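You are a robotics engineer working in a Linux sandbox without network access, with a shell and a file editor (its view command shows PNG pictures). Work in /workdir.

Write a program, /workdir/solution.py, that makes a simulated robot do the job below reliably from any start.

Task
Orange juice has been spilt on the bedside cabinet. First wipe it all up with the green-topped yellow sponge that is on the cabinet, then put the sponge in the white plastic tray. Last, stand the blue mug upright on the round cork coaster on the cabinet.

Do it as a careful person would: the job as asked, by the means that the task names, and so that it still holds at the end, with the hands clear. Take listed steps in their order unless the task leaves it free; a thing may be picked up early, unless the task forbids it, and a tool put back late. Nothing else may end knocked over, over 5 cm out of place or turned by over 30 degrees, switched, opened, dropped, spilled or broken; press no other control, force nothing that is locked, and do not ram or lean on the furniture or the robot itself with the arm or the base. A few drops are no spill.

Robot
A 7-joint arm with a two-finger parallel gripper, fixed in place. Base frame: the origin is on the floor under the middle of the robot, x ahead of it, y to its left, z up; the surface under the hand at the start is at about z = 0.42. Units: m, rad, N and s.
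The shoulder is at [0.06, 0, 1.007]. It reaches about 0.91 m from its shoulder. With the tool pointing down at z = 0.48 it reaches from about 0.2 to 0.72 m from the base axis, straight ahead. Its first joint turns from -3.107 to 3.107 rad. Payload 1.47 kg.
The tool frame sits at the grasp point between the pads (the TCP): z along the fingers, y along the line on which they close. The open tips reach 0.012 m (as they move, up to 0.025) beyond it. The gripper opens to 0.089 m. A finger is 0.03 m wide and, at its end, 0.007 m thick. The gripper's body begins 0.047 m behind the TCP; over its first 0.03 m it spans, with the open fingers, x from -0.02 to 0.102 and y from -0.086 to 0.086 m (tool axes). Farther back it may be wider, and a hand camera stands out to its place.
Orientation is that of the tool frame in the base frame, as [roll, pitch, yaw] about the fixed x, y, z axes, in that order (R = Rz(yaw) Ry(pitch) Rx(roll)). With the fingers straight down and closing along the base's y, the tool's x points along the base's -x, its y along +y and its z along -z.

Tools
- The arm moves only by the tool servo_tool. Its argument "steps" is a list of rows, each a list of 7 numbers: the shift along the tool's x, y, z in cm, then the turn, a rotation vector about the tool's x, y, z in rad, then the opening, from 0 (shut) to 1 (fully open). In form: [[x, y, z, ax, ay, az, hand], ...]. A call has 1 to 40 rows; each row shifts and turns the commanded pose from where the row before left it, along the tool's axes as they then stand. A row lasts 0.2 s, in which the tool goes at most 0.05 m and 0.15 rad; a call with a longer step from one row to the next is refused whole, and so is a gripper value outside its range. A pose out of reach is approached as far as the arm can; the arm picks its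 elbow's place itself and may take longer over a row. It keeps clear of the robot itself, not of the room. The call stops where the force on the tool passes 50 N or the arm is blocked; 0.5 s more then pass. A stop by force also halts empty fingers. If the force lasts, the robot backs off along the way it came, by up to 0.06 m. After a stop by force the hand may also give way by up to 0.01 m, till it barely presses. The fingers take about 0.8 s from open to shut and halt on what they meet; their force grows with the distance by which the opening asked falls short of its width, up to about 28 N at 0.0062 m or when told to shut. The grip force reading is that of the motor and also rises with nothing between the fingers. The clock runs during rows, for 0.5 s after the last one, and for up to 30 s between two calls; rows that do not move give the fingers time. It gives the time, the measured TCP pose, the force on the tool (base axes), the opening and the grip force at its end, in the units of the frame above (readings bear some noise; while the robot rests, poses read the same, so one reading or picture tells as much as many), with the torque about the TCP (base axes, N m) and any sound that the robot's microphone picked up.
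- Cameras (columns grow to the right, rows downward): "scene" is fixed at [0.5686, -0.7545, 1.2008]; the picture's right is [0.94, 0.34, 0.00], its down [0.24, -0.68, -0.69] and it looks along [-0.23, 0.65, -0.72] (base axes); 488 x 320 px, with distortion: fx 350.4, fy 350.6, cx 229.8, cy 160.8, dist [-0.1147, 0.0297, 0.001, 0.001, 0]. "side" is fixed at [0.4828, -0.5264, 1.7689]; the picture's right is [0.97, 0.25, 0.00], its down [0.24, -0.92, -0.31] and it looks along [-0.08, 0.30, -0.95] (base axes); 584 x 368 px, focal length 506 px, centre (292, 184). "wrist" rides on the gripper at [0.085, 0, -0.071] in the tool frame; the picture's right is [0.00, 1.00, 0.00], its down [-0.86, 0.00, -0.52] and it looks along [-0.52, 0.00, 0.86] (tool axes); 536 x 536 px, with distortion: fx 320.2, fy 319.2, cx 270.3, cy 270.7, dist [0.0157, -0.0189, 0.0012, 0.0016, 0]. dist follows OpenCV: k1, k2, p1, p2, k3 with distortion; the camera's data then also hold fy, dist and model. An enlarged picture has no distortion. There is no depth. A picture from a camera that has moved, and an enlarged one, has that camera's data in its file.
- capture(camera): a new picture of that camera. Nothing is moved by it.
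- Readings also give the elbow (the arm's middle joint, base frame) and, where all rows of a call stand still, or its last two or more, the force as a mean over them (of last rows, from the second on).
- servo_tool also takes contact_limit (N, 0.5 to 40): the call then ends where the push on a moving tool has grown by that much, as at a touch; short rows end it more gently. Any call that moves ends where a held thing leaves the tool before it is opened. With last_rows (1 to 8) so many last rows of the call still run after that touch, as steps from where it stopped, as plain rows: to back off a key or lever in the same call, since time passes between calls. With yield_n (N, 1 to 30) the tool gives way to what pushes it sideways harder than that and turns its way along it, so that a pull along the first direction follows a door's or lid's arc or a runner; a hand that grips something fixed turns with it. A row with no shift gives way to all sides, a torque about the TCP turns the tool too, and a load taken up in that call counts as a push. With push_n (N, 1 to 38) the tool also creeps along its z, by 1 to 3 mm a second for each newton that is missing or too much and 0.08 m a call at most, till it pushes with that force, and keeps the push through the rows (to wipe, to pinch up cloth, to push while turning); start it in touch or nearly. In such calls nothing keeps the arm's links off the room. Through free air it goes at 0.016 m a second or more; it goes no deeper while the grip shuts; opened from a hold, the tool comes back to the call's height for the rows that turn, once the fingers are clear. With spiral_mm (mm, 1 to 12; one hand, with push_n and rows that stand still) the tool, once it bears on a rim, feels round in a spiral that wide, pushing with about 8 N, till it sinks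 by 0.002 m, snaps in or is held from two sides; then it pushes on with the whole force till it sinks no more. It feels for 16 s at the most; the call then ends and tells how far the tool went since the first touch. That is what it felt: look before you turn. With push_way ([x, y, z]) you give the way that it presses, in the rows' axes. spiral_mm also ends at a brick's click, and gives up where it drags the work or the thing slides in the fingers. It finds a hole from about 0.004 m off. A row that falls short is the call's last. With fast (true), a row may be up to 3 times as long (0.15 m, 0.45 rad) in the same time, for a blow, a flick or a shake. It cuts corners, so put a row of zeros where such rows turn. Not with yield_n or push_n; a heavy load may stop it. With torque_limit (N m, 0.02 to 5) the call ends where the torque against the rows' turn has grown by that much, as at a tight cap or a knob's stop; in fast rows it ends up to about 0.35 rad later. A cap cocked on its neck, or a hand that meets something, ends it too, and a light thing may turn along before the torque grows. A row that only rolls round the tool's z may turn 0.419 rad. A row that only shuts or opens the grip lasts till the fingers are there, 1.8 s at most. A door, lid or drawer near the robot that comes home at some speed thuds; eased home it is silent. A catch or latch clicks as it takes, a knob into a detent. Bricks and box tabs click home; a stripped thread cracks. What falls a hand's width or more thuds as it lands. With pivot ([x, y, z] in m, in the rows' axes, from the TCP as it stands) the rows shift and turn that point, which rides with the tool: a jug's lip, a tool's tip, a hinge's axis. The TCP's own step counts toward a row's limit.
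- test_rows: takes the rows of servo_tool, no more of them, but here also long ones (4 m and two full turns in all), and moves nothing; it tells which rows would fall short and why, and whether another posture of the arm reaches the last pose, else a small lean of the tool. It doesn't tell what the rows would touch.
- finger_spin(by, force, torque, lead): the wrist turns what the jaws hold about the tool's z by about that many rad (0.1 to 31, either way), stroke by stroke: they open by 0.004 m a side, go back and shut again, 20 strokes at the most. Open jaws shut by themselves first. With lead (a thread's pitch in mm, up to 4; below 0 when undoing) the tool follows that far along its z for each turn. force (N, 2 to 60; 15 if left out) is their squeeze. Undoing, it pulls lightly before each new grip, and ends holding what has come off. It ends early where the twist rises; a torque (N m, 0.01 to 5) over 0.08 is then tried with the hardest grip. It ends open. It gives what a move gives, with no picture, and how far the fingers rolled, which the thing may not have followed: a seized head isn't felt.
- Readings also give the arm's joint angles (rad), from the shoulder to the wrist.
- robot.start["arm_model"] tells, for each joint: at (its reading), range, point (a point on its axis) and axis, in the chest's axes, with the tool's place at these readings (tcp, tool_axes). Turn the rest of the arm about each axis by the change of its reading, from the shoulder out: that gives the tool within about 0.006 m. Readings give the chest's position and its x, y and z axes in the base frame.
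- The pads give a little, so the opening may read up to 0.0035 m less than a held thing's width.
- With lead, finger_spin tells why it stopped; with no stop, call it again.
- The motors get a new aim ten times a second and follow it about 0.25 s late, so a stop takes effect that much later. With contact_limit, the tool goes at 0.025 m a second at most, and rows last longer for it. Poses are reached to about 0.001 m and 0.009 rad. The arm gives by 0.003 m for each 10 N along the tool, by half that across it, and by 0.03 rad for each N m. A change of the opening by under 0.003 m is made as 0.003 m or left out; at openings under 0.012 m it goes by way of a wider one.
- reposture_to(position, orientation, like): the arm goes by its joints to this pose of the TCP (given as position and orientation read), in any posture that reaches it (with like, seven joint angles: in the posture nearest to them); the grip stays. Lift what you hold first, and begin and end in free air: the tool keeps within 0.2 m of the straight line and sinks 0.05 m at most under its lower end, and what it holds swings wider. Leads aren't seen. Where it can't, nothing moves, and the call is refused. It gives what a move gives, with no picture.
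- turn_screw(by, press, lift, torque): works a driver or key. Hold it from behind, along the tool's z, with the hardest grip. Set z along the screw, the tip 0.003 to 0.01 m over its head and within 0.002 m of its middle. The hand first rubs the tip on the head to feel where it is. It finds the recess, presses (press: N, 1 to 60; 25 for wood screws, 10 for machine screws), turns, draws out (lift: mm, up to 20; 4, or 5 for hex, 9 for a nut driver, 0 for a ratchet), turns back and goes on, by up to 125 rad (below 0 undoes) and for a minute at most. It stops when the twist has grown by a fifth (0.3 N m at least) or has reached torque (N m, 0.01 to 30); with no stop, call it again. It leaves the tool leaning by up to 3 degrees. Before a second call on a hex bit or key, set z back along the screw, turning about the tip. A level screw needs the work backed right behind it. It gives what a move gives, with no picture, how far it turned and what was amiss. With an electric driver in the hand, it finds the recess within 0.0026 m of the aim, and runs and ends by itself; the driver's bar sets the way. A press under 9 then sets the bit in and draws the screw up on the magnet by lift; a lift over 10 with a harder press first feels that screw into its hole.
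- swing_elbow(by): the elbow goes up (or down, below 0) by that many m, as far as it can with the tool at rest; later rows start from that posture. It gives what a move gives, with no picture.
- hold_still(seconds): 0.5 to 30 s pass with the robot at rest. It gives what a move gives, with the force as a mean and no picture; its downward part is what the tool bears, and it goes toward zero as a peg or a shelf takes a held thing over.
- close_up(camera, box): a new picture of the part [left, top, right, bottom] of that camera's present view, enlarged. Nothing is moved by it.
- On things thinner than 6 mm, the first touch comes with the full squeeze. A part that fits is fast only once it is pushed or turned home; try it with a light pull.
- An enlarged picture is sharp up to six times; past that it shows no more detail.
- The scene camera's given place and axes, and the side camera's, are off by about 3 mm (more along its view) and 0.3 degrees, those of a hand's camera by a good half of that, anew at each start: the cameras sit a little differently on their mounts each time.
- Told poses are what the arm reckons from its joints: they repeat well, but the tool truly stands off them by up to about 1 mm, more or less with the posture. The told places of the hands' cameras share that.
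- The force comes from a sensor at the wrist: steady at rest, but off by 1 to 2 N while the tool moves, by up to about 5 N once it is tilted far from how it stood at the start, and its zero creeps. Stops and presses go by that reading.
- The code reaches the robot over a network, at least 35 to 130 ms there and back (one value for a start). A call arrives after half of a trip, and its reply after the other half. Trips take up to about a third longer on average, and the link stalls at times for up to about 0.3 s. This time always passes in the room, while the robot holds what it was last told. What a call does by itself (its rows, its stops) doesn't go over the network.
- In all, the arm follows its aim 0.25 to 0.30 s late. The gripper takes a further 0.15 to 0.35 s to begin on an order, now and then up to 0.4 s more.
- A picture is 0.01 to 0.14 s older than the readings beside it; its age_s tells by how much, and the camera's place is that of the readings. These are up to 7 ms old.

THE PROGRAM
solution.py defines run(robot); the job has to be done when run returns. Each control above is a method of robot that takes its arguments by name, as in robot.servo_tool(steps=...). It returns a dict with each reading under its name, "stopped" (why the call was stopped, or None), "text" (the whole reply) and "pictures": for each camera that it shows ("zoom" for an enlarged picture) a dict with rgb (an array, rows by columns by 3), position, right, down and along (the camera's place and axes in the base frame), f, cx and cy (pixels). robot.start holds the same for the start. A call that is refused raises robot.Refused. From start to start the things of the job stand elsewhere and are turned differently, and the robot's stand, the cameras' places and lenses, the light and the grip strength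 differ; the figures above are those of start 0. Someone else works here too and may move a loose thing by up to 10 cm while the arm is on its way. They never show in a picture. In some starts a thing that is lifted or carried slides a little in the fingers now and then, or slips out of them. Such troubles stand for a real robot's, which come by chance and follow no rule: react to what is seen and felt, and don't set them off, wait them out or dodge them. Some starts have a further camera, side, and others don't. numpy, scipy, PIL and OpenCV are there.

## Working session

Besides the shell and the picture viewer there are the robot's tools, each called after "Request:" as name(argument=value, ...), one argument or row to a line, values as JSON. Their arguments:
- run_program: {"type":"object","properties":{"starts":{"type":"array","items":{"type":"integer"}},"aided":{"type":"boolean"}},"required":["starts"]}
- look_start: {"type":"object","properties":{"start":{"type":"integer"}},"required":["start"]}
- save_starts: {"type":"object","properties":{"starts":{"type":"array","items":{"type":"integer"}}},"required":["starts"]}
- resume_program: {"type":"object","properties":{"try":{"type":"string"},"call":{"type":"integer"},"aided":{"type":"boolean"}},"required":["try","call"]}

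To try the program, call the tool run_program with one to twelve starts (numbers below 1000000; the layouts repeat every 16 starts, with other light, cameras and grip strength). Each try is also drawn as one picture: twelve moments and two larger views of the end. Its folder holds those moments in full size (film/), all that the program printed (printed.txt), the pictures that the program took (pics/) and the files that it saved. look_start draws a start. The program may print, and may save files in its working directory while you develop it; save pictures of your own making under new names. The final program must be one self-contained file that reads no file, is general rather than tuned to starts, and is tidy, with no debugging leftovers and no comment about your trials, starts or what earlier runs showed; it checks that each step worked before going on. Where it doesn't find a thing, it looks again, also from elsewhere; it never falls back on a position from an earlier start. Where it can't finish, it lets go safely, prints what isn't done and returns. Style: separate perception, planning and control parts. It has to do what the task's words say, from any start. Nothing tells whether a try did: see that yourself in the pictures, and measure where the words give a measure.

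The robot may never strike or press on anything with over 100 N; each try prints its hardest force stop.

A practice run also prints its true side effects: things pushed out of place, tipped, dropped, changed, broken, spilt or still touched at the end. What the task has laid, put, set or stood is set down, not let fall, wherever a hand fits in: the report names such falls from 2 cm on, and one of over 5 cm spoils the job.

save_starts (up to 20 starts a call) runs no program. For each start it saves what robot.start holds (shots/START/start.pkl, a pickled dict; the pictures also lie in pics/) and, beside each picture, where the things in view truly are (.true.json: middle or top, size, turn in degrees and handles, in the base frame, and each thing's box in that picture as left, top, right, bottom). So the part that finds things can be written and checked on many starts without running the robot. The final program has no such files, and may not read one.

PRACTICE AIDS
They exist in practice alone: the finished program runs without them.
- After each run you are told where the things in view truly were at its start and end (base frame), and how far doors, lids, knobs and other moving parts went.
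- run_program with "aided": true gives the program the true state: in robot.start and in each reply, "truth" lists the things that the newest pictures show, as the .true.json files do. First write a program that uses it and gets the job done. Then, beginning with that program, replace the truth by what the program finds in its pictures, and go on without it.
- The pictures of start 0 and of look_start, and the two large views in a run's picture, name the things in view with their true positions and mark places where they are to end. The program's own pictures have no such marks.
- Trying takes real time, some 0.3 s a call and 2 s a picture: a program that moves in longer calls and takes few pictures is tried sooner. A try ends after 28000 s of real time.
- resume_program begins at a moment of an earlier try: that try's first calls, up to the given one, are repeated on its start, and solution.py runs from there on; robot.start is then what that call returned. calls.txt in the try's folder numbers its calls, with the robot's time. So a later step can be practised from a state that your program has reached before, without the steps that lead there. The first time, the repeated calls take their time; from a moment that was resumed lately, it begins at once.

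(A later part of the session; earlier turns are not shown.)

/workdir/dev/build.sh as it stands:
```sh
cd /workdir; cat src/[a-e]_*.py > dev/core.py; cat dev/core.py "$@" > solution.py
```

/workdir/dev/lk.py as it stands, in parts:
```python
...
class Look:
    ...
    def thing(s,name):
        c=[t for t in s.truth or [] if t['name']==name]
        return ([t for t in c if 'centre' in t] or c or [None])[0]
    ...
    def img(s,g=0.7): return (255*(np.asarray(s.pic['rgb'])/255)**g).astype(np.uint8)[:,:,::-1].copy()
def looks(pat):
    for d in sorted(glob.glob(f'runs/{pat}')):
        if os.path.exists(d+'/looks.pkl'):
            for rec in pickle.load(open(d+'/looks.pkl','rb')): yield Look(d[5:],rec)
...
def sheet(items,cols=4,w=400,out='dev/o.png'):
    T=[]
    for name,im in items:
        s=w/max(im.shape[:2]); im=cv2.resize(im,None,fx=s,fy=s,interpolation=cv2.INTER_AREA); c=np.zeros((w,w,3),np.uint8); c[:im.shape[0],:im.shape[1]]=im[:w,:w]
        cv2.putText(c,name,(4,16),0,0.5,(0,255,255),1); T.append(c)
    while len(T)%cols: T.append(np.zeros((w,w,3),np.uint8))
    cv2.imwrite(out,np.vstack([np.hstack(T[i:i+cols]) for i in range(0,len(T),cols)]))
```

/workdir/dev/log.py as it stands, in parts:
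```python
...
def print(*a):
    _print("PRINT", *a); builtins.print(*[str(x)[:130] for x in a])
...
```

```bash
cd /workdir && cat src/d_control.py src/e_job.py
```

```text
# ======================================================================================
# Control: the arm, the gripper and the cameras
# ======================================================================================

TRAVEL_Z, CARRY_Z = 0.6, 0.525
ROWS_PER_CALL = 40
WIPE_STRIDE = 0.015


class Arm:
    """Takes the tool through poses of the cabinet's frame, and knows what it holds."""

    def __init__(self, robot):
        self.robot, self.readings = robot, robot.start
        self.room = Room(Place())
        self.asked_opening = FULL_OPENING
        self.thing = self.hold = None

    @property
    def pose(self):
        """The measured pose; its heading tells which way round the wrist is twisted."""
        cabinet, joints = self.room.cabinet, self.readings["joint angles"]
        rotation = about_z(-cabinet.yaw) @ Rotation.from_euler("xyz", self.readings["orientation"]).as_matrix()
        pose = Pose.of(cabinet.inward(self.readings["position"]), rotation)
        twisted = self.room.azimuth(pose) - joints[4] - joints[6]
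        return replace(pose, heading=twisted + wrap(pose.heading - twisted))

    @property
    def opening(self):
        return min(self.readings["opening"], FULL_OPENING)

    @property
    def load(self):
        """Points on what the hand holds, in the tool's frame."""
        return self.hold.inward(self.thing.shape) if self.thing else np.empty((0, 3))

    @property
    def shape(self):
        return np.vstack([hand_shape(self.opening), self.load])

    def grips(self, thing):
        """Whether the fingers bear on something as wide as that thing."""
        return abs(self.opening - thing.width) < 0.006 and self.readings["grasp_force"] > 2.5

    def raised(self, pose):
        """The pose at the height at which the load passes over all that is on the cabinet."""
        return pose.shifted(dz=CARRY_Z - pose.outward(self.load)[:, 2].min())

    def look(self, camera="wrist"):
        """A new picture, with the hand marked as hiding what is behind it."""
        view, pose = View(self.robot.capture(camera=camera)["pictures"][camera], self.room.cabinet), self.pose
        for side in (-1, 1):
            view.hide(pose.outward(finger_shape(self.opening, side) * (1.3, 1.0, 1.0) + (0, 0, 0.003)))
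        if camera != "wrist":
            view.hide(pose.outward(HAND_BODY))
        return view

    def follow(self, start, poses, **options):
        """Run through closely spaced poses, a row for each; gives the reason if the robot stops short."""
        rows = []
        for last, pose in zip([start] + poses, poses):
            shift = last.rotation.T @ (pose.position - last.position)
            turn = Rotation.from_matrix(last.rotation.T @ pose.rotation).as_rotvec()
            rows.append([float(value) for value in (*(100 * shift), *turn, self.asked_opening / FULL_OPENING)])
        for first in range(0, len(rows), ROWS_PER_CALL):
            self.readings = self.robot.servo_tool(steps=rows[first:first + ROWS_PER_CALL], **options)
            if self.readings["stopped"]:
                return self.readings["stopped"]
        return None

    def move(self, *goals, stride=0.03):
        """Go through free air along straight lines."""
        start = self.pose
        poses = through([start, *goals], stride, 0.13)
        stop = self.follow(start, poses + poses[-1:] * 2)
        if stop:
            raise Setback(f"the arm {stop}")
        if np.abs(self.pose.outward(np.eye(3) * 0.1) - goals[-1].outward(np.eye(3) * 0.1)).max() > 0.012:
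            raise Setback("the arm did not get where it was sent")

    def straighten(self):
        """Where there is room for it, untwist the arm about the joints whose axes have come into line.

        That keeps the elbow the right way round and the wrist's housing turned towards the shoulder.
        """
        worst = math.inf
        for _ in range(6):
            joints = np.array(self.readings["joint angles"])
            twists = np.array([joints[2] if abs(joints[1]) < 0.45 else 0.0, joints[4]])
            last, worst = worst, np.abs(twists).max()
            if not SWIVEL_LIMIT < worst < last - 0.1 or self.room.gap(self.pose.outward(self.shape)) < 0.035:
                return
            joints[[2, 4]] -= np.clip(twists, -0.7, 0.7)
            joints[[0, 6]] += np.clip(twists, -0.7, 0.7)
            try:
                self.readings = self.robot.reposture_to(position=self.readings["position"], like=np.clip(joints, -3.05, 3.05).tolist(),
                                                        orientation=self.readings["orientation"])
            except self.robot.Refused:
                return
            if self.readings["stopped"]:
                raise Setback(f"the arm {self.readings['stopped']}")

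    def travel(self, goal, height=TRAVEL_Z):
        to_open_air, to_goal = plan_route(self.room, self.pose, goal, self.shape, height)
        self.move(*to_open_air)
        self.straighten()
        self.move(*to_goal)

    def feel(self, goal, force):
        """Go slowly towards the goal; tells whether something is in the way, felt twice with that force."""
        for _ in range(2):
            start = self.pose
            poses = between(start, replace(goal, heading=start.heading + wrap(goal.heading - start.heading)), 0.004, 0.03)
            if not self.follow(start, poses + poses[-1:], contact_limit=force):
                return False
        return True

    def grip(self, opening):
        self.asked_opening = opening
        pose = self.pose
        self.follow(pose, [pose] * 3)

    def release(self):
        self.thing = self.hold = None
        self.grip(FULL_OPENING)

    def rub(self, corners, force):
        """Press straight down with a steady force and slide through the given poses."""
        start = self.pose
        poses = through([start] + [pose.at(start.z) for pose in corners], WIPE_STRIDE, 0.1)
        stop = self.follow(start, [start] * 4 + poses + poses[-1:], push_n=force, push_way=(-start.rotation[2]).tolist())
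        if stop:
            raise Setback(f"the wiping {stop}")


# ======================================================================================
# The job
# ======================================================================================

OVERVIEW = Pose(0.0, 0.26, 0.8, math.pi / 2)
# Points of the cabinet to look at in a search, each with the heading to look from.
LOOKOUTS = [((0.0, 0.24), 0.5 * math.pi), ((0.0, 0.0), 0.0), ((-0.06, -0.26), 0.0),
            ((-0.06, -0.24), -0.5 * math.pi), ((0.06, 0.26), 0.0), ((-0.08, 0.26), 0.8 * math.pi)]
LOOK_Z = 0.71
WIPE_FORCE = 5.0
ATTEMPTS = 8


class Job:
    """The steps of the job.  Each one checks its result, and can be begun afresh after a setback."""

    def __init__(self, robot):
        self.robot, self.arm = robot, Arm(robot)
        self.spill = self.wet = None
        self.sponge_laid = False

    @property
    def room(self):
        return self.arm.room

    # ---------------------------------------------------------------- looking

    def look_at(self, target, ahead=-0.03, heading=None):
        """Go to where the hand's camera has a point of the cabinet well in sight, and take a picture."""
        arm = self.arm
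        like = arm.pose if heading is None else replace(arm.pose, heading=heading)
        arm.travel(plan_view(self.room, target, LOOK_Z, 0.05 if arm.thing else ahead, arm.shape, like))
        return arm.look()

    def search(self, name, finder, near=None):
        """Look for a thing near where it is thought to be, and then from one lookout after another."""
        for target, heading in ([(near.xy, None)] if near else []) + LOOKOUTS:
            found = finder(self.look_at(target, heading=heading))
            if found is not None:
                return found
        raise Setback(f"the {name} is nowhere to be seen")

    def sponge_in(self, view):
        sponge = find_sponge(view)
        return sponge and find_sponge(view, self.room.floor(sponge))

    def mug_in(self, view):
        rough = spot_mug(view)
        return rough and find_mug(view, self.room.floor(rough))

    def coaster_in(self, view, least_share=0.35):
        view.hide(standing(TRAY_SHAPE * 1.04, self.room.tray))
        if self.arm.thing:
            view.hide(self.arm.pose.outward(self.arm.hold.inward(MUG_BODY * (1.08, 1.08, 1.0))))
        return find_coaster(view, least_share)

    def juice_in(self, view):
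        """The wet points in a view and the map of what is in sight, with the known things left out."""
        arm, room = self.arm, self.room
        for shape, place in ((TRAY_SHAPE * 1.04, room.tray), (COASTER_SHAPE * 1.15, room.coaster),
                             (SPONGE_SHAPE * 1.15, room.sponge)):
            if place:
                view.hide(standing(shape, place))
        if arm.thing:
            view.hide(arm.pose.outward(arm.load * 1.2))
        return find_juice(view, self.spill)

    def get_bearings(self):
        """Find the cabinet, by way of the tray that stands in its middle, and then what is on it."""
        arm = self.arm
        arm.room = Room(Place())
        tray = find_tray([arm.look(camera) for camera in self.robot.start["pictures"]])
        if tray is None:
            arm.move(replace(arm.pose, z=OVERVIEW.z, heading=wrap(arm.pose.heading + 0.7)))
            raise Setback("the tray is nowhere to be seen")
        arm.room = Room(tray if unit(tray.yaw) @ tray.xy > 0 else replace(tray, yaw=wrap(tray.yaw + math.pi)))
        arm.straighten()
        arm.travel(OVERVIEW)
        cabinet = find_cabinet([arm.look()], Place()) or self.search("cabinet", lambda view: find_cabinet([view], Place()))
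        room = arm.room = Room(self.room.cabinet.compose(cabinet))
        view = arm.look()
        room.tray = find_tray([view], Place()) or self.search("tray", lambda view: find_tray([view], Place()))
        room.coaster = find_coaster(view) or self.search("coaster", find_coaster)
        room.sponge, room.mug = self.sponge_in(view), self.mug_in(view)

        def spill_in(view):
            wet = self.juice_in(view)[0]
            return wet if len(wet) else None

        spill = spill_in(view)
        self.spill = self.wet = self.search("spill", spill_in) if spill is None else spill

    # ---------------------------------------------------------------- taking and setting down

    def close_in(self, thing, place, hold, stages, refind):
        """Lower the open fingers round a thing, and look at it anew from each stage above the hold."""
        arm, planned, floor = self.arm, place, self.room.floor(place)
        arm.travel(hold.on(place, floor).shifted(dz=stages[0]))
        for stage in (*stages[1:], 0.0):
            place = refind(arm.look())
            if place is None or place.distance(planned) > 0.008 or abs(place.yaw - planned.yaw) > 0.12:
                raise Setback(f"the {thing.name} is not where it was")
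            if arm.feel(hold.on(place, floor).shifted(dz=stage), 4.0):
                raise Setback(f"the fingers met something at the {thing.name}")

    def check_hold(self):
        """Make sure that the thing is still in the hand, and note how far the mug has slid in the fingers."""
        arm = self.arm
        thing = arm.thing
        if not arm.grips(thing):
            arm.release()
            raise Setback(f"the {thing.name} is not in the hand")
        hold = measure_hold(arm.look(), arm.pose, arm.hold) if thing is MUG else None
        if hold and np.linalg.norm(hold.position - arm.hold.position) > 0.007:
            arm.hold = hold

    def hover(self, spot, stand_off=0.0):
        """Carry the load to above the spot, or to so far short of it, as the hand's camera sees it."""
        arm = self.arm
        landing, _ = plan_landing(self.room, spot, arm.hold, arm.thing.bulges, arm.pose)
        goal = arm.raised(landing).shifted(*(-stand_off * unit(landing.heading)))
        goal = self.room.eased(goal, arm.shape, 0.03 + stand_off)
        arm.travel(goal, goal.z)
        self.check_hold()

    def set_down(self, spot):
        """Lower the load from where it hovers until it stands on the spot, let go and rise."""
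        arm, room = self.arm, self.room
        for stage, leeway in ((0.045, 0.01), (0.02, 0.003), (-0.015, 0.0)):
            landing, cost = plan_landing(room, spot, arm.hold, arm.thing.bulges, arm.pose, np.radians((-5, 0, 5)))
            if cost > NO_ROOM:
                raise Setback(f"there is no room to set the {arm.thing.name} down")
            goal = landing.shifted(dz=stage)
            touched = arm.feel(room.eased(goal, arm.shape, leeway) if leeway else goal, arm.thing.touch)
            self.check_hold()
            if touched:
                break
        if not touched or arm.pose.outward(arm.load)[:, 2].min() > room.floor(spot) + arm.thing.sag:
            raise Setback(f"the {arm.thing.name} did not come down on its place")
        arm.release()
        if arm.feel(arm.pose.shifted(dz=0.05), 6.0):
            raise Setback("the fingers are caught")

    # ---------------------------------------------------------------- the sponge

    def take_sponge(self):
        arm, room = self.arm, self.room
        sponge = room.sponge = self.search("sponge", self.sponge_in, room.sponge)
        hold, opening = plan_sponge_hold(room, sponge, self.wet)

        def refind(view):
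            seen = self.sponge_in(view)
            return seen and replace(seen, yaw=sponge.yaw + wrap(2 * (seen.yaw - sponge.yaw)) / 2)

        arm.asked_opening = opening
        self.close_in(SPONGE, sponge, hold, (0.095, 0.045), refind)
        arm.grip(SPONGE_HOLD_OPENING)
        arm.thing, arm.hold, room.sponge = SPONGE, replace(hold, y=0.0, roll=0.0), None
        pose = arm.pose
        arm.move(pose.shifted(dz=0.04), replace(pose, z=pose.z + 0.08, roll=0.0), stride=0.02)
        self.check_hold()

    def juice_left(self):
        """The points that are still wet; what is hidden or in shadow is looked at again from another side."""
        unseen, wet = self.spill, []
        for heading in (None, 0.5 * math.pi, 0.0, math.pi):
            points, top = self.juice_in(self.look_at((unseen.min(0) + unseen.max(0)) / 2, heading=heading))
            wet.append(points)
            unseen = unseen[~top.seen[top.cells(unseen)]]
            if len(unseen) < 0.01 * len(self.spill):
                break
        if len(unseen) > 0.3 * len(self.spill):
            raise Setback("a part of the spill is out of sight")
        return np.vstack(wet)

    def wipe_up(self):
        arm = self.arm
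        if not arm.thing:
            self.take_sponge()
        corners = plan_strokes(self.room, self.wet, arm.hold, arm.shape, arm.pose)
        arm.travel(corners[0].shifted(dz=0.035), CARRY_Z + SPONGE_HOLD_HEIGHT)
        self.check_hold()
        if not arm.feel(corners[0].shifted(dz=-0.01), SPONGE.touch):
            raise Setback("the sponge did not come down on the cabinet")
        arm.rub(corners[1:] + corners[-2::-1] + corners[1:], WIPE_FORCE)
        wet = self.juice_left()
        if len(wet):
            self.wet, self.spill = wet, np.vstack([self.spill, wet])
            raise Setback("some juice is left")
        self.wet = None

    def stow_sponge(self):
        arm, room = self.arm, self.room
        if not self.sponge_laid:
            if not arm.thing:
                self.take_sponge()
            self.hover(room.tray)
            tray = find_tray([arm.look("scene")], room.tray)
            if tray is None or tray.distance(room.tray) > 0.025:
                room.tray = self.search("tray", lambda view: find_tray([view], room.tray), tray or room.tray)
                self.hover(room.tray)
            self.set_down(room.tray)
            self.sponge_laid = True
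        room.sponge = self.search("sponge", self.sponge_in, room.tray)
        if not room.in_tray(room.sponge):
            self.sponge_laid = False
            raise Setback("the sponge is not in the tray")

    # ---------------------------------------------------------------- the mug

    def take_mug(self, mug):
        arm, room = self.arm, self.room
        floor, room.mug = room.floor(mug), None
        hold = plan_mug_hold(room, mug, plan_mug_spot(room, room.coaster))

        def refind(view):
            seen = find_rim(view, mug, floor)
            return seen and replace(seen, yaw=mug.yaw)

        self.close_in(MUG, mug, hold, (0.09, 0.055), refind)
        arm.grip(0.0)
        arm.thing, arm.hold = MUG, hold
        self.check_hold()
        arm.move(arm.raised(arm.pose), stride=0.015)
        self.check_hold()

    def stand_mug(self):
        arm, room = self.arm, self.room
        if not arm.thing:
            mug = self.search("mug", self.mug_in, spot_mug(arm.look("scene")))
            self.take_mug(mug)
        self.hover(room.coaster, stand_off=0.05)
        room.coaster = (self.coaster_in(arm.look()) or self.coaster_in(arm.look("scene"), 0.6)
                        or self.search("coaster", self.coaster_in, room.coaster))
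        spot = plan_mug_spot(room, room.coaster)
        self.hover(spot)
        self.set_down(spot)
        view = self.look_at(spot.xy)
        mug = find_rim(view, spot, room.floor(spot))
        view.hide(standing(MUG_BODY * (1.06, 1.06, 1.0), mug or spot, room.floor(spot)))
        room.coaster = self.coaster_in(view, 0.2) or room.coaster
        if mug is None or mug.distance(room.coaster) > COASTER_RADIUS - MUG_RADIUS + 0.002:
            raise Setback("the mug does not stand on the coaster")

    # ---------------------------------------------------------------- setbacks

    def recover(self):
        """Rise into free air, and see whether the hand still holds its load."""
        arm = self.arm
        with suppress(Setback):
            if arm.thing:
                self.check_hold()
        height = max(arm.pose.z, TRAVEL_Z - 0.02)
        if arm.pose.z < height:
            arm.feel(arm.pose.at(height), 8.0)
        if arm.pose.z < height - 0.01:
            arm.feel(replace(arm.pose, x=arm.pose.x / 2, z=height), 8.0)

    def persist(self, step):
        """Run a step until it has worked, or else end with an empty hand; tells whether it has worked."""
        for _ in range(ATTEMPTS):
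            try:
                step()
                return True
            except (Setback, self.robot.Refused) as setback:
                print("Setback:", setback)
                self.recover()
        self.let_go()
        return False

    def let_go(self):
        """Set down what the hand holds: on a free place if that works, else on what is below it."""
        arm = self.arm
        with suppress(Setback, self.robot.Refused):
            if arm.thing:
                spot = plan_free_spot(self.room, arm.hold, arm.pose)
                self.hover(spot)
                self.set_down(spot)
        if arm.thing:
            arm.feel(arm.pose.at(TOP_Z + 0.02), arm.thing.touch)
            arm.release()
        self.recover()


def run(robot):
    job = Job(robot)
    steps = {"wiping up the juice": job.wipe_up, "putting the sponge in the tray": job.stow_sponge,
             "standing the mug on the coaster": job.stand_mug}
    undone = [name for name, step in steps.items() if not job.persist(step)] if job.persist(job.get_bearings) else list(steps)
    if undone:
        print("Not done:", "; ".join(undone))
    else:
        print("Done: the juice is wiped up, the sponge is in the tray and the mug stands on the coaster.")
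```

```bash
cd /workdir && cat dev/log.py dev/lk.py dev/summ.py dev/drop.py dev/drop_data.py; ls runs | tail -20; nproc; free -g
```

```text
# ---- development logging ----
_run = run
_LOG = []
def _print(*a): _LOG.append(' '.join(str(x) for x in a))
import builtins
def print(*a):
    _print("PRINT", *a); builtins.print(*[str(x)[:130] for x in a])
def _fk(model, q, chest=(0,0,1.007)):
    P=np.array(model['point'],float)+chest; A=np.array(model['axis'],float)
    for i in range(7):
        R=Rotation.from_rotvec(A[i]*(q[i]-model['at'][i])).as_matrix()
        P[i+1:]=(P[i+1:]-P[i])@R.T+P[i]; A[i+1:]=A[i+1:]@R.T
    return P,A
def _wrist_gap(model, q, room):
    P,A=_fk(model,q); a=A[5]; u=A[4]; v=np.cross(a,u)
    pts=np.array([P[5]+a*t+0.045*(math.cos(k)*u+math.sin(k)*v) for t in (-0.078,-0.01,0.055) for k in np.arange(8)*math.pi/4])
    return room.gap(room.cabinet.inward(pts))
class _Spy:
    def __init__(self, robot):
        self._r = robot; self.start = robot.start; self.Refused = robot.Refused; self.n = 0; self.pics = []; self.seen = {}
        self.note(robot.start)
    def note(self, r):
        for t in r.get("truth") or []:
            c = t.get("centre") or t.get("top")
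            if c is None: continue
            o = self.seen.get(t["name"])
            if o is None or np.linalg.norm(np.subtract(o, c)) > 0.004:
                if o is not None:
                    a = _JOB[0].arm; rel = a.pose.inward(a.room.cabinet.inward(c))
                    held = a.thing is not None and a.thing.name == t["name"]
                    _print("      truth" if held else "      MOVED", t["name"], np.round(a.room.cabinet.inward(c), 3).tolist(), t.get("yaw"), "tilt", t.get("tilt"))
                self.seen[t["name"]] = c
    def __getattr__(self, name):
        f = getattr(self._r, name)
        def g(**k):
            import inspect
            st = [x.function for x in inspect.stack()[1:8] if x.function not in ("follow", "run", "g", "persist", "<module>", "<listcomp>")]
            who = "<".join(st[:3])
            try: r = f(**k)
            except self.Refused as e:
                _print("REFUSED", who, name, str(e)[:200]); raise
            self.n += 1
            if "position" in r:
                a = _JOB[0].arm; old = a.readings; a.readings = r; p = a.pose; a.readings = old
                w = _wrist_gap(self.start["arm_model"], r["joint angles"], a.room)
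                _print(f"{self.n} t{r['time']:.0f} {who} n{len(k.get('steps', []))} [{p.x:.3f} {p.y:.3f} {p.z:.3f} h{math.degrees(p.heading):.0f} l{p.lean:.2f}] o{r['opening']:.4f} g{r['grasp_force']:.0f} F{np.round(r['ft_force'], 1).tolist()} J{np.round(r['joint angles'], 1).tolist()} W{w:.3f}", (r["stopped"] or "")[:70])
                if "short" in r["text"] or "sound" in r["text"] or "heard" in r["text"]: _print("     TEXT", " | ".join(l for l in r["text"].split("\n") if "short" in l or "sound" in l or "heard" in l)[:300])
            else:
                a = _JOB[0].arm
                _print(f"{self.n} {who} {k.get('camera')}", "" if a.hold is None else "hold " + str(np.round(astuple(a.hold), 3).tolist()))
                if r.get("pictures"): self.pics.append((self.n, who, r["pictures"], r.get("truth"), {x: y for x, y in a.readings.items() if x not in ("truth", "pictures")}, astuple(a.room.cabinet), None if a.hold is None else astuple(a.hold)))
            self.note(r)
            return r
        return g
_JOB = []
_init = Job.__init__
def _i(self, robot): _init(self, robot); _JOB[:] = [self]
Job.__init__ = _i
def run(robot):
    import pickle
    spy = _Spy(robot)
    try: _run(spy)
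    finally:
        pickle.dump(spy.pics, open("looks.pkl", "wb")); open("log.txt", "w").write("\n".join(_LOG) + "\n")
import sys,glob,pickle; sys.path.insert(0,'dev')
from geo import *; from core import *
def poseof(st,cab):
    return Pose.of(cab.inward(st['position']),about_z(-cab.yaw)@Rotation.from_euler('xyz',st['orientation']).as_matrix())
class Look:
    def __init__(s,run,rec):
        s.run=run; s.n,s.who,p,s.truth,s.st,c=rec[:6]; s.hold=Pose(*rec[6]) if len(rec)>6 and rec[6] else None
        s.cab=Place(*c); s.cam=list(p)[0]; s.pic=p[s.cam]; s.pose=poseof(s.st,s.cab)
    @property
    def view(s):
        v=View(s.pic,s.cab); op=min(s.st['opening'],FULL_OPENING)
        for side in (-1,1): v.hide(s.pose.outward(finger_shape(op, side) * (1.3, 1.0, 1.0) + (0, 0, 0.003)))
        if s.cam!='wrist': v.hide(s.pose.outward(HAND_BODY))
        return v
    def thing(s,name):
        c=[t for t in s.truth or [] if t['name']==name]
        return ([t for t in c if 'centre' in t] or c or [None])[0]
    def true(s,name):
        t=s.thing(name)
        if t is None: return None
        c=np.array(t.get('centre') or t.get('top')); yaw=np.radians(t.get('yaw') or 0)
        if name=='mug': c=c-0.019*np.array([*unit(yaw),0])
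        p=s.cab.inward(c); return Place(p[0],p[1],wrap(yaw-s.cab.yaw)),p[2]
    def img(s,g=0.7): return (255*(np.asarray(s.pic['rgb'])/255)**g).astype(np.uint8)[:,:,::-1].copy()
def looks(pat):
    for d in sorted(glob.glob(f'runs/{pat}')):
        if os.path.exists(d+'/looks.pkl'):
            for rec in pickle.load(open(d+'/looks.pkl','rb')): yield Look(d[5:],rec)
def dots(im,v,P,col=(0,0,255),r=2):
    for u in v.project(P): cv2.circle(im,(int(u[0]),int(u[1])),r,col,-1)
    return im
def sheet(items,cols=4,w=400,out='dev/o.png'):
    T=[]
    for name,im in items:
        s=w/max(im.shape[:2]); im=cv2.resize(im,None,fx=s,fy=s,interpolation=cv2.INTER_AREA); c=np.zeros((w,w,3),np.uint8); c[:im.shape[0],:im.shape[1]]=im[:w,:w]
        cv2.putText(c,name,(4,16),0,0.5,(0,255,255),1); T.append(c)
    while len(T)%cols: T.append(np.zeros((w,w,3),np.uint8))
    cv2.imwrite(out,np.vstack([np.hstack(T[i:i+cols]) for i in range(0,len(T),cols)]))
import sys,re,glob
for d in sorted(glob.glob(f'runs/{sys.argv[1]}_*'), key=lambda d:int(d.split('start')[1])):
    try: L=open(d+'/log.txt').read().split('\n')
    except Exception as e: print(d,'no log'); continue
    W=[(float(m.group(1)),l.split()[0]) for l in L if (m:=re.search(r' W(-?[\d.]+)',l)) and 'get_bearings' not in l]
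    J=[abs(eval(m.group(1))[4]) for l in L if (m:=re.search(r' J(\[[^\]]*\])',l))]
    print(d,'minW',min(W),'maxJ5',max(J),'straighten',sum('straighten' in l for l in L))
    last=None; prev=""; shown=0
    for l in L:
        if l[:1].isdigit(): prev=l.split()[0]
        if l.startswith('PRINT') and 'Done' not in l or 'REFUSED' in l or 'TEXT' in l or ('stopped' in l and 'as much as' not in l and 'changed by as' not in l and 'changed by' not in l) or 'MOVED' in l and 'grip<' not in pl: shown+=1; shown<=8 and print('   @'+prev,l.strip()[:200])
        m=re.search(r'hold (\[.*\])',l)
        if m:
            if last and m.group(1)!=last and eval(m.group(1))[2]>0.04 and eval(last)[2]>0.04: print('   @'+prev,'hold',last,'->',m.group(1))
            last=m.group(1)
        if not l.startswith('      '): pl=l

# ---- development: deliberate drops ----
import random
_DROPS = [1]
_follow = Arm.follow
_STATE = {"left": None}
def _follow2(self, start, poses, **options):
    if self.thing is MUG and _DROPS[0] > 0 and not options and len(poses) > 3:
        if _STATE["left"] is None:
            rnd = random.Random(int(abs(self.robot.start["joint angles"][0] * 1000 + self.robot.start["position"][1] * 1e4)) + _DROPS[0] + _SEED)
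            _STATE["left"] = rnd.randint(*_RANGE)
        if _STATE["left"] < len(poses) - 2:
            k = _STATE["left"]; _DROPS[0] -= 1; _STATE["left"] = None
            rows = []
            for i, (last, pose) in enumerate(zip([start] + poses, poses)):
                shift = last.rotation.T @ (pose.position - last.position)
                turn = Rotation.from_matrix(last.rotation.T @ pose.rotation).as_rotvec()
                rows.append([float(v) for v in (*(100 * shift), *turn, 0.0 if i < k else 1.0)])
            self.readings = self.robot.servo_tool(steps=rows[:min(k + 6, 40)])
            self.readings = self.robot.hold_still(seconds=1.5)
            self.asked_opening = FULL_OPENING
            print("DROPPED near", np.round(poses[k].position, 3))
            return "let it fall"
        _STATE["left"] -= len(poses) - 2
    return _follow(self, start, poses, **options)
Arm.follow = _follow2
def _skip(self):
    self.wet = None
Job.wipe_up = _skip
_SEED, _RANGE = 0, (6, 30)
_stand = Job.stand_mug
def _stand2(self):
    if _DROPS[0] > 0: return _stand(self)
    arm = self.arm
    rough = spot_mug(arm.look("scene")) or Place()
    for k, h in enumerate((0.0, 0.5 * math.pi, -0.5 * math.pi, 0.9 * math.pi)):
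        v = self.look_at(np.clip(rough.xy, (-0.17, -0.34), (0.17, 0.34)), heading=h)
        rough = spot_mug(v) or rough
Job.stand_mug = _stand2
017_start3
017_start5
017_start6
017_start7
017_start8
018_start21
018_start28
018_start5
019_start0
019_start1
019_start10
019_start11
019_start2
019_start3
019_start4
019_start5
019_start6
019_start7
019_start8
019_start9
2
               total        used        free      shared  buff/cache   available
Mem:               3           0           3           0           0           3
Swap:              0           0           0
```

```bash
cd /workdir && sh dev/build.sh dev/log.py && python3 -c "import solution"
```

```text
(no output)
```

Request:
run_program(
  starts=[100,105,107,108,109,112],
)

```text
start 100: the program ran to its end; ended at 204 s after 84 calls; force stops 0; side effects: none; picture: runs/020_start100/film.png
truly, at the start (base frame, m): sponge middle [0.398, 0.1, 0.436]; white plastic tray middle [0.4, -0.09, 0.45], turned -90.0 degrees; mug middle [0.27, -0.398, 0.467], turned -90.0 degrees; coaster top [0.545, 0.232, 0.426], turned 129.0 degrees; fan switch middle [0.587, -0.102, 0.553], turned to -7.0 degrees (shut -7.0, open 7.0); reading light switch middle [0.587, -0.077, 0.553], turned to -7.0 degrees (shut -7.0, open 7.0); telephone line plug middle [0.586, -0.134, 0.523], turned -90.0 degrees; telephone handset middle [0.488, -0.313, 0.466], turned -88.0 degrees; coiled handset cord middle [0.364, -0.297, 0.43]; bed light switch middle [0.587, -0.051, 0.553], turned to 7.0 degrees (shut -7.0, open 7.0); checked cloth middle [0.406, -0.096, 0.429], its own corners [[0.318, 0.008, 0.427], [0.309, -0.011, 0.429], [0.361, 0.008, 0.426], [0.353, 0.014, 0.432]], 26% lying open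; star key middle [0.423, -0.363, 0.45], slid to -0.0 (shut 0.0, open 0.002); seven key middle [0.439, -0.362, 0.451], slid to -0.0 (shut 0.0, open 0.002); four key middle [0.454, -0.362, 0.453], slid to -0.0 (shut 0.0, open 0.002); sofa light switch middle [0.587, -0.026, 0.553], turned to 7.0 degrees (shut -7.0, open 7.0); one key middle [0.47, -0.361, 0.455], slid to -0.0 (shut 0.0, open 0.002)
truly, at the end (base frame, m): sponge middle [0.395, -0.084, 0.444]; white plastic tray middle [0.4, -0.09, 0.45], turned -90.0 degrees; mug middle [0.534, 0.244, 0.473], turned 119.0 degrees; coaster top [0.545, 0.232, 0.426], turned 129.0 degrees; room light switch middle [0.587, 0.0, 0.553], turned to 7.0 degrees (shut -7.0, open 7.0); coaster middle [0.545, 0.232, 0.423], turned 129.0 degrees; sofa light switch middle [0.587, -0.026, 0.553], turned to 7.0 degrees (shut -7.0, open 7.0); bed light switch middle [0.587, -0.051, 0.553], turned to 7.0 degrees (shut -7.0, open 7.0); reading light switch middle [0.587, -0.077, 0.553], turned to -7.0 degrees (shut -7.0, open 7.0); fan switch middle [0.587, -0.102, 0.553], turned to -7.0 degrees (shut -7.0, open 7.0); checked cloth middle [0.406, -0.096, 0.429], its own corners [[0.318, 0.008, 0.427], [0.309, -0.011, 0.428], [0.362, 0.008, 0.426], [0.353, 0.014, 0.432]], 26% lying open
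truly, parts that move: fan switch turns from -7 (shut) to 7 (open) degrees: -7 at the start, -7 to -7 on the way, -7 at the end; reading light switch turns from -7 (shut) to 7 (open) degrees: -7 at the start, -7 to -7 on the way, -7 at the end; bed light switch turns from -7 (shut) to 7 (open) degrees: 7 at the start, 7 to 7 on the way, 7 at the end; star key slides from 0 (shut) to 2 (open) mm: -0 at the start, -0 to -0 on the way, -0 at the end; seven key slides from 0 (shut) to 2 (open) mm: -0 at the start, -0 to -0 on the way, -0 at the end; four key slides from 0 (shut) to 2 (open) mm: -0 at the start, -0 to -0 on the way, -0 at the end; sofa light switch turns from -7 (shut) to 7 (open) degrees: 7 at the start, 7 to 7 on the way, 7 at the end; one key slides from 0 (shut) to 2 (open) mm: -0 at the start, -0 to -0 on the way, -0 at the end
Done: the juice is wiped up, the sponge is in the tray and the mug stands on the coaster.

start 105: the program ran to its end; ended at 192 s after 83 calls; force stops 0; side effects: none; picture: runs/020_start105/film.png
truly, at the start (base frame, m): sponge middle [0.43, 0.1, 0.436]; white plastic tray middle [0.4, -0.09, 0.45], turned -90.0 degrees; mug middle [0.27, -0.398, 0.467], turned -90.0 degrees; coaster top [0.545, 0.11, 0.426], turned -1.0 degrees; room light switch middle [0.587, 0.0, 0.553], turned to 7.0 degrees (shut -7.0, open 7.0); sofa light switch middle [0.587, -0.026, 0.553], turned to 7.0 degrees (shut -7.0, open 7.0); bed light switch middle [0.587, -0.051, 0.553], turned to 7.0 degrees (shut -7.0, open 7.0); reading light switch middle [0.587, -0.077, 0.553], turned to -7.0 degrees (shut -7.0, open 7.0); fan switch middle [0.587, -0.102, 0.553], turned to -7.0 degrees (shut -7.0, open 7.0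); telephone line plug middle [0.586, -0.134, 0.523], turned -90.0 degrees; checked cloth middle [0.406, -0.096, 0.429], its own corners [[0.318, 0.008, 0.427], [0.309, -0.011, 0.429], [0.361, 0.008, 0.426], [0.353, 0.014, 0.432]], 26% lying open; coaster middle [0.545, 0.11, 0.423], turned -1.0 degrees; telephone line cord middle [0.555, -0.217, 0.435]; telephone handset middle [0.488, -0.313, 0.466], turned -88.0 degrees; coiled handset cord middle [0.364, -0.297, 0.43]; upper bedside drawer middle [0.366, 0.015, 0.285], slid to 0.0 (shut 0.0, open 0.26)
truly, at the end (base frame, m): sponge middle [0.4, -0.083, 0.444]; white plastic tray middle [0.4, -0.09, 0.45], turned -90.0 degrees; mug middle [0.537, 0.127, 0.473], turned 116.0 degrees; coaster top [0.545, 0.11, 0.426], turned -1.0 degrees; room light switch middle [0.587, 0.0, 0.553], turned to 7.0 degrees (shut -7.0, open 7.0); sofa light switch middle [0.587, -0.026, 0.553], turned to 7.0 degrees (shut -7.0, open 7.0); bed light switch middle [0.587, -0.051, 0.553], turned to 7.0 degrees (shut -7.0, open 7.0); reading light switch middle [0.587, -0.077, 0.553], turned to -7.0 degrees (shut -7.0, open 7.0); fan switch middle [0.587, -0.102, 0.553], turned to -7.0 degrees (shut -7.0, open 7.0); coaster middle [0.545, 0.11, 0.423], turned -1.0 degrees; telephone line plug middle [0.586, -0.134, 0.523], turned -90.0 degrees; checked cloth middle [0.407, -0.096, 0.429], its own corners [[0.318, 0.009, 0.427], [0.309, -0.011, 0.428], [0.362, 0.008, 0.425], [0.353, 0.014, 0.431]], 26% lying open; telephone line cord middle [0.555, -0.217, 0.435]
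truly, parts that move: room light switch turns from -7 (shut) to 7 (open) degrees: 7 at the start, 7 to 7 on the way, 7 at the end; sofa light switch turns from -7 (shut) to 7 (open) degrees: 7 at the start, 7 to 7 on the way, 7 at the end; bed light switch turns from -7 (shut) to 7 (open) degrees: 7 at the start, 7 to 7 on the way, 7 at the end; reading light switch turns from -7 (shut) to 7 (open) degrees: -7 at the start, -7 to -7 on the way, -7 at the end; fan switch turns from -7 (shut) to 7 (open) degrees: -7 at the start, -7 to -7 on the way, -7 at the end; upper bedside drawer slides from 0 (shut) to 260 (open) mm: 0 at the start, 0 to 0 on the way, 0 at the end; lower bedside drawer slides from 0 (shut) to 260 (open) mm: 0 at the start, 0 to 0 on the way, 0 at the end; eight key slides from 0 (shut) to 2 (open) mm: -0 at the start, -0 to -0 on the way, -0 at the end
Done: the juice is wiped up, the sponge is in the tray and the mug stands on the coaster.

start 107: the program ran to its end; ended at 172 s after 80 calls; force stops 0; side effects: none; picture: runs/020_start107/film.png
truly, at the start (base frame, m): sponge middle [0.48, 0.1, 0.436]; white plastic tray middle [0.45, -0.09, 0.45], turned -90.0 degrees; mug middle [0.385, -0.4, 0.467], turned -85.0 degrees; coaster top [0.593, 0.194, 0.426], turned 11.0 degrees; room light switch middle [0.637, 0.0, 0.553], turned to 7.0 degrees (shut -7.0, open 7.0); sofa light switch middle [0.637, -0.026, 0.553], turned to 7.0 degrees (shut -7.0, open 7.0); bed light switch middle [0.637, -0.051, 0.553], turned to 7.0 degrees (shut -7.0, open 7.0); reading light switch middle [0.637, -0.077, 0.553], turned to -7.0 degrees (shut -7.0, open 7.0); fan switch middle [0.637, -0.102, 0.553], turned to -7.0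 degrees (shut -7.0, open 7.0); checked cloth middle [0.456, -0.096, 0.429], its own corners [[0.368, 0.008, 0.427], [0.359, -0.011, 0.429], [0.411, 0.008, 0.426], [0.403, 0.014, 0.432]], 26% lying open; telephone line plug middle [0.636, -0.134, 0.523], turned -90.0 degrees; coaster middle [0.593, 0.194, 0.423], turned 11.0 degrees; telephone line cord middle [0.605, -0.217, 0.435]; coiled handset cord middle [0.414, -0.297, 0.43]; telephone handset middle [0.538, -0.313, 0.466], turned -88.0 degrees; upper bedside drawer middle [0.416, 0.015, 0.285], slid to 0.0 (shut 0.0, open 0.26)
truly, at the end (base frame, m): sponge middle [0.453, -0.083, 0.444]; white plastic tray middle [0.45, -0.09, 0.45], turned -90.0 degrees; mug middle [0.584, 0.211, 0.473], turned 120.0 degrees; coaster top [0.593, 0.194, 0.426], turned 12.0 degrees; room light switch middle [0.637, 0.0, 0.553], turned to 7.0 degrees (shut -7.0, open 7.0); coaster middle [0.593, 0.194, 0.423], turned 12.0 degrees; sofa light switch middle [0.637, -0.026, 0.553], turned to 7.0 degrees (shut -7.0, open 7.0); bed light switch middle [0.637, -0.051, 0.553], turned to 7.0 degrees (shut -7.0, open 7.0); reading light switch middle [0.637, -0.077, 0.553], turned to -7.0 degrees (shut -7.0, open 7.0); fan switch middle [0.637, -0.102, 0.553], turned to -7.0 degrees (shut -7.0, open 7.0); checked cloth middle [0.456, -0.096, 0.429], its own corners [[0.368, 0.008, 0.427], [0.359, -0.011, 0.428], [0.411, 0.008, 0.426], [0.402, 0.014, 0.432]], 26% lying open
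truly, parts that move: room light switch turns from -7 (shut) to 7 (open) degrees: 7 at the start, 7 to 7 on the way, 7 at the end; sofa light switch turns from -7 (shut) to 7 (open) degrees: 7 at the start, 7 to 7 on the way, 7 at the end; bed light switch turns from -7 (shut) to 7 (open) degrees: 7 at the start, 7 to 7 on the way, 7 at the end; reading light switch turns from -7 (shut) to 7 (open) degrees: -7 at the start, -7 to -7 on the way, -7 at the end; fan switch turns from -7 (shut) to 7 (open) degrees: -7 at the start, -7 to -7 on the way, -7 at the end; upper bedside drawer slides from 0 (shut) to 260 (open) mm: 0 at the start, 0 to 0 on the way, 0 at the end; lower bedside drawer slides from 0 (shut) to 260 (open) mm: 0 at the start, 0 to 0 on the way, 0 at the end; seven key slides from 0 (shut) to 2 (open) mm: -0 at the start, -0 to -0 on the way, -0 at the end
Done: the juice is wiped up, the sponge is in the tray and the mug stands on the coaster.

start 108: the program ran to its end; ended at 196 s after 84 calls; force stops 0; side effects: none; picture: runs/020_start108/film.png
truly, at the start (base frame, m): sponge middle [0.505, 0.148, 0.436]; white plastic tray middle [0.5, -0.09, 0.45], turned -90.0 degrees; mug middle [0.355, -0.411, 0.467], turned 176.0 degrees; coaster top [0.63, 0.195, 0.426], turned 128.0 degrees; fan switch middle [0.687, -0.102, 0.553], turned to -7.0 degrees (shut -7.0, open 7.0); reading light switch middle [0.687, -0.077, 0.553], turned to -7.0 degrees (shut -7.0, open 7.0); bed light switch middle [0.687, -0.051, 0.553], turned to 7.0 degrees (shut -7.0, open 7.0); sofa light switch middle [0.687, -0.026, 0.553], turned to 7.0 degrees (shut -7.0, open 7.0); telephone line plug middle [0.686, -0.134, 0.523], turned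 -90.0 degrees; room light switch middle [0.687, 0.0, 0.553], turned to 7.0 degrees (shut -7.0, open 7.0); checked cloth middle [0.506, -0.096, 0.429], its own corners [[0.418, 0.008, 0.427], [0.409, -0.011, 0.429], [0.461, 0.008, 0.426], [0.453, 0.014, 0.432]], 26% lying open; coiled handset cord middle [0.464, -0.297, 0.43]; telephone handset middle [0.588, -0.313, 0.466], turned -88.0 degrees; star key middle [0.523, -0.363, 0.45], slid to -0.0 (shut 0.0, open 0.002); seven key middle [0.539, -0.362, 0.451], slid to -0.0 (shut 0.0, open 0.002); four key middle [0.554, -0.362, 0.453], slid to -0.0 (shut 0.0, open 0.002)
truly, at the end (base frame, m): sponge middle [0.498, -0.083, 0.444]; white plastic tray middle [0.5, -0.09, 0.45], turned -90.0 degrees; mug middle [0.636, 0.181, 0.473], turned -59.0 degrees; coaster top [0.63, 0.195, 0.426], turned 128.0 degrees; room light switch middle [0.687, 0.0, 0.553], turned to 7.0 degrees (shut -7.0, open 7.0); coaster middle [0.63, 0.195, 0.423], turned 128.0 degrees; sofa light switch middle [0.687, -0.026, 0.553], turned to 7.0 degrees (shut -7.0, open 7.0); bed light switch middle [0.687, -0.051, 0.553], turned to 7.0 degrees (shut -7.0, open 7.0); reading light switch middle [0.687, -0.077, 0.553], turned to -7.0 degrees (shut -7.0, open 7.0); fan switch middle [0.687, -0.102, 0.553], turned to -7.0 degrees (shut -7.0, open 7.0); telephone line plug middle [0.686, -0.134, 0.523], turned -90.0 degrees; checked cloth middle [0.506, -0.096, 0.429], its own corners [[0.418, 0.009, 0.427], [0.408, -0.011, 0.428], [0.461, 0.008, 0.426], [0.452, 0.014, 0.433]], 26% lying open
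truly, parts that move: fan switch turns from -7 (shut) to 7 (open) degrees: -7 at the start, -7 to -7 on the way, -7 at the end; reading light switch turns from -7 (shut) to 7 (open) degrees: -7 at the start, -7 to -7 on the way, -7 at the end; bed light switch turns from -7 (shut) to 7 (open) degrees: 7 at the start, 7 to 7 on the way, 7 at the end; sofa light switch turns from -7 (shut) to 7 (open) degrees: 7 at the start, 7 to 7 on the way, 7 at the end; room light switch turns from -7 (shut) to 7 (open) degrees: 7 at the start, 7 to 7 on the way, 7 at the end; star key slides from 0 (shut) to 2 (open) mm: -0 at the start, -0 to -0 on the way, -0 at the end; seven key slides from 0 (shut) to 2 (open) mm: -0 at the start, -0 to -0 on the way, -0 at the end; four key slides from 0 (shut) to 2 (open) mm: -0 at the start, -0 to -0 on the way, -0 at the end
Done: the juice is wiped up, the sponge is in the tray and the mug stands on the coaster.

start 109: the program ran to its end; ended at 190 s after 81 calls; force stops 0; side effects: none; picture: runs/020_start109/film.png
truly, at the start (base frame, m): sponge middle [0.536, 0.103, 0.436]; white plastic tray middle [0.45, -0.09, 0.45], turned -90.0 degrees; mug middle [0.323, -0.398, 0.467], turned 102.0 degrees; coaster top [0.586, 0.226, 0.426], turned 180.0 degrees; room light switch middle [0.637, 0.0, 0.553], turned to 7.0 degrees (shut -7.0, open 7.0); coaster middle [0.586, 0.226, 0.423], turned 180.0 degrees; sofa light switch middle [0.637, -0.026, 0.553], turned to 7.0 degrees (shut -7.0, open 7.0); bed light switch middle [0.637, -0.051, 0.553], turned to 7.0 degrees (shut -7.0, open 7.0); checked cloth middle [0.456, -0.096, 0.429], its own corners [[0.368, 0.008, 0.427], [0.359, -0.011, 0.429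], [0.411, 0.008, 0.426], [0.403, 0.014, 0.432]], 26% lying open
truly, at the end (base frame, m): sponge middle [0.444, -0.085, 0.444]; white plastic tray middle [0.45, -0.09, 0.45], turned -90.0 degrees; mug middle [0.588, 0.211, 0.473], turned -64.0 degrees; coaster top [0.586, 0.226, 0.426], turned 180.0 degrees; room light switch middle [0.637, 0.0, 0.553], turned to 7.0 degrees (shut -7.0, open 7.0); coaster middle [0.586, 0.226, 0.423], turned 180.0 degrees; sofa light switch middle [0.637, -0.026, 0.553], turned to 7.0 degrees (shut -7.0, open 7.0); bed light switch middle [0.637, -0.051, 0.553], turned to 7.0 degrees (shut -7.0, open 7.0); reading light switch middle [0.637, -0.077, 0.553], turned to -7.0 degrees (shut -7.0, open 7.0); fan switch middle [0.637, -0.102, 0.553], turned to -7.0 degrees (shut -7.0, open 7.0); checked cloth middle [0.456, -0.096, 0.429], its own corners [[0.368, 0.009, 0.427], [0.358, -0.011, 0.428], [0.411, 0.008, 0.426], [0.403, 0.014, 0.432]], 26% lying open
truly, parts that move: room light switch turns from -7 (shut) to 7 (open) degrees: 7 at the start, 7 to 7 on the way, 7 at the end; sofa light switch turns from -7 (shut) to 7 (open) degrees: 7 at the start, 7 to 7 on the way, 7 at the end; bed light switch turns from -7 (shut) to 7 (open) degrees: 7 at the start, 7 to 7 on the way, 7 at the end; reading light switch turns from -7 (shut) to 7 (open) degrees: -7 at the start, -7 to -7 on the way, -7 at the end; fan switch turns from -7 (shut) to 7 (open) degrees: -7 at the start, -7 to -7 on the way, -7 at the end; upper bedside drawer slides from 0 (shut) to 260 (open) mm: 0 at the start, 0 to 0 on the way, 0 at the end; eight key slides from 0 (shut) to 2 (open) mm: -0 at the start, -0 to -0 on the way, -0 at the end; zero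 key slides from 0 (shut) to 2 (open) mm: -0 at the start, -0 to -0 on the way, -0 at the end
Done: the juice is wiped up, the sponge is in the tray and the mug stands on the coaster.

start 112: the program ran to its end; ended at 187 s after 84 calls; force stops 0; side effects: none; picture: runs/020_start112/film.png
truly, at the start (base frame, m): sponge middle [0.53, 0.1, 0.436]; white plastic tray middle [0.5, -0.09, 0.45], turned -90.0 degrees; mug middle [0.398, -0.405, 0.467], turned 13.0 degrees; coaster top [0.635, 0.146, 0.426], turned 96.0 degrees; reading light switch middle [0.687, -0.077, 0.553], turned to -7.0 degrees (shut -7.0, open 7.0); bed light switch middle [0.687, -0.051, 0.553], turned to 7.0 degrees (shut -7.0, open 7.0); fan switch middle [0.687, -0.102, 0.553], turned to -7.0 degrees (shut -7.0, open 7.0); sofa light switch middle [0.687, -0.026, 0.553], turned to 7.0 degrees (shut -7.0, open 7.0); room light switch middle [0.687, 0.0, 0.553], turned to 7.0 degrees (shut -7.0, open 7.0); checked cloth middle [0.506, -0.096, 0.429], its own corners [[0.418, 0.008, 0.427], [0.409, -0.011, 0.429], [0.461, 0.008, 0.426], [0.453, 0.014, 0.432]], 26% lying open; telephone line plug middle [0.686, -0.134, 0.523], turned -90.0 degrees; coiled handset cord middle [0.464, -0.297, 0.43]; telephone handset middle [0.588, -0.313, 0.466], turned -88.0 degrees; telephone line cord middle [0.655, -0.217, 0.435]; coaster middle [0.635, 0.146, 0.423], turned 96.0 degrees; star key middle [0.523, -0.363, 0.45], slid to -0.0 (shut 0.0, open 0.002)
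truly, at the end (base frame, m): sponge middle [0.5, -0.082, 0.444]; white plastic tray middle [0.5, -0.09, 0.45], turned -90.0 degrees; mug middle [0.623, 0.161, 0.473], turned 128.0 degrees; coaster top [0.635, 0.146, 0.426], turned 96.0 degrees; room light switch middle [0.687, 0.0, 0.553], turned to 7.0 degrees (shut -7.0, open 7.0); sofa light switch middle [0.687, -0.026, 0.553], turned to 7.0 degrees (shut -7.0, open 7.0); bed light switch middle [0.687, -0.051, 0.553], turned to 7.0 degrees (shut -7.0, open 7.0); coaster middle [0.635, 0.146, 0.423], turned 96.0 degrees; reading light switch middle [0.687, -0.077, 0.553], turned to -7.0 degrees (shut -7.0, open 7.0); fan switch middle [0.687, -0.102, 0.553], turned to -7.0 degrees (shut -7.0, open 7.0); checked cloth middle [0.506, -0.096, 0.429], its own corners [[0.418, 0.008, 0.427], [0.408, -0.011, 0.428], [0.461, 0.008, 0.426], [0.453, 0.014, 0.432]], 26% lying open
truly, parts that move: reading light switch turns from -7 (shut) to 7 (open) degrees: -7 at the start, -7 to -7 on the way, -7 at the end; bed light switch turns from -7 (shut) to 7 (open) degrees: 7 at the start, 7 to 7 on the way, 7 at the end; fan switch turns from -7 (shut) to 7 (open) degrees: -7 at the start, -7 to -7 on the way, -7 at the end; sofa light switch turns from -7 (shut) to 7 (open) degrees: 7 at the start, 7 to 7 on the way, 7 at the end; room light switch turns from -7 (shut) to 7 (open) degrees: 7 at the start, 7 to 7 on the way, 7 at the end; star key slides from 0 (shut) to 2 (open) mm: -0 at the start, -0 to -0 on the way, -0 at the end; seven key slides from 0 (shut) to 2 (open) mm: -0 at the start, -0 to -0 on the way, -0 at the end; four key slides from 0 (shut) to 2 (open) mm: -0 at the start, -0 to -0 on the way, -0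 at the end
Done: the juice is wiped up, the sponge is in the tray and the mug stands on the coaster.
```

```bash
cd /workdir && python3 dev/summ.py 020; python3 - <<'E'
import sys; sys.path.insert(0,'dev')
from lk import *
L=[l for l in looks('019_*') if l.cam=='wrist']
by={}
for l in L: by.setdefault(l.run,[]).append(l)
items=[]
for r in sorted(by,key=lambda r:int(r.split('start')[1])):
    ls=by[r][-4:]
    t=ls[0].thing('mug') or ls[1].thing('mug')
    print(r,[l.n for l in ls],t, )
    for l in ls[:2]: items.append((f'{r[4:]} {l.n}',l.img()))
sheet(items,6,300)
E
```

```text
runs/020_start100 minW (0.023, '66') maxJ5 1.7 straighten 5
   @62 hold [0.0, 0.0, 0.07, 0.785, -0.4, 0.0] -> [-0.005, -0.005, 0.066, 0.785, -0.39, 0.0]
runs/020_start105 minW (0.031, '30') maxJ5 0.6 straighten 4
runs/020_start107 minW (0.013, '30') maxJ5 0.8 straighten 5
runs/020_start108 minW (0.053, '60') maxJ5 1.1 straighten 6
runs/020_start109 minW (0.041, '25') maxJ5 1.0 straighten 5
runs/020_start112 minW (0.043, '32') maxJ5 0.8 straighten 5
019_start0 [52, 55, 59, 64] {'name': 'mug', 'centre': [0.414, -0.016, 0.474], 'size': [0.116, 0.078, 0.095], 'yaw': 163.0, 'tilt': 3, 'foot_top_z': [0.422, 0.525], 'handles': [[0.362, 0.0, 0.479]]}
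019_start1 [53, 56, 59, 62] {'name': 'mug', 'centre': [0.463, -0.376, 0.468], 'size': [0.116, 0.078, 0.095], 'yaw': -44.0, 'tilt': 57, 'foot_top_z': [0.393, 0.543], 'handles': [[0.506, -0.407, 0.455]]}
019_start2 [53, 56, 60, 64] {'name': 'mug', 'centre': [0.341, -0.085, 0.475], 'size': [0.116, 0.078, 0.095], 'yaw': 179.0, 'tilt': 90, 'foot_top_z': [0.408, 0.543], 'handles': [[0.301, -0.076, 0.511]]}
019_start3 [52, 56, 60, 64] {'name': 'mug', 'centre': [0.525, 0.31, 0.475], 'size': [0.116, 0.078, 0.095], 'yaw': -53.0, 'tilt': 2, 'foot_top_z': [0.425, 0.524], 'handles': [[0.557, 0.267, 0.481]]}
019_start4 [54, 57, 61, 65] {'name': 'mug', 'centre': [0.247, -0.233, 0.471], 'size': [0.116, 0.078, 0.095], 'yaw': 89.0, 'tilt': 89, 'foot_top_z': [0.402, 0.54], 'handles': [[0.239, -0.194, 0.508]]}
019_start5 [55, 58, 62, 66] {'name': 'mug', 'centre': [0.253, -0.23, 0.476], 'size': [0.116, 0.078, 0.095], 'yaw': 81.0, 'tilt': 89, 'foot_top_z': [0.41, 0.541], 'handles': [[0.247, -0.218, 0.528]]}
019_start6 [54, 57, 61, 65] {'name': 'mug', 'centre': [0.266, -0.232, 0.46], 'size': [0.116, 0.078, 0.095], 'yaw': -146.0, 'tilt': 89, 'foot_top_z': [0.417, 0.503], 'handles': [[0.218, -0.256, 0.463]]}
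019_start7 [51, 54, 58, 62] {'name': 'mug', 'centre': [0.349, -0.377, 0.451], 'size': [0.116, 0.078, 0.095], 'yaw': -115.0, 'tilt': 89, 'foot_top_z': [0.389, 0.512], 'handles': [[0.321, -0.417, 0.427]]}
019_start8 [53, 56, 60, 64] {'name': 'mug', 'centre': [0.374, -0.268, 0.453], 'size': [0.116, 0.078, 0.095], 'yaw': -95.0, 'tilt': 89, 'foot_top_z': [0.395, 0.51], 'handles': [[0.361, -0.317, 0.434]]}
019_start9 [51, 54, 58, 62] {'name': 'mug', 'centre': [0.349, -0.277, 0.467], 'size': [0.116, 0.078, 0.095], 'yaw': -87.0, 'tilt': 0, 'foot_top_z': [0.42, 0.515], 'handles': [[0.352, -0.331, 0.475]]}
019_start10 [52, 55, 59, 63] {'name': 'mug', 'centre': [0.387, -0.391, 0.451], 'size': [0.116, 0.078, 0.095], 'yaw': -74.0, 'tilt': 89, 'foot_top_z': [0.389, 0.512], 'handles': [[0.393, -0.44, 0.427]]}
019_start11 [53, 56, 60, 64] {'name': 'mug', 'centre': [0.387, -0.029, 0.481], 'size': [0.116, 0.078, 0.095], 'yaw': 27.0, 'tilt': 59, 'foot_top_z': [0.415, 0.547], 'handles': [[0.431, 0.0, 0.493]]}
```

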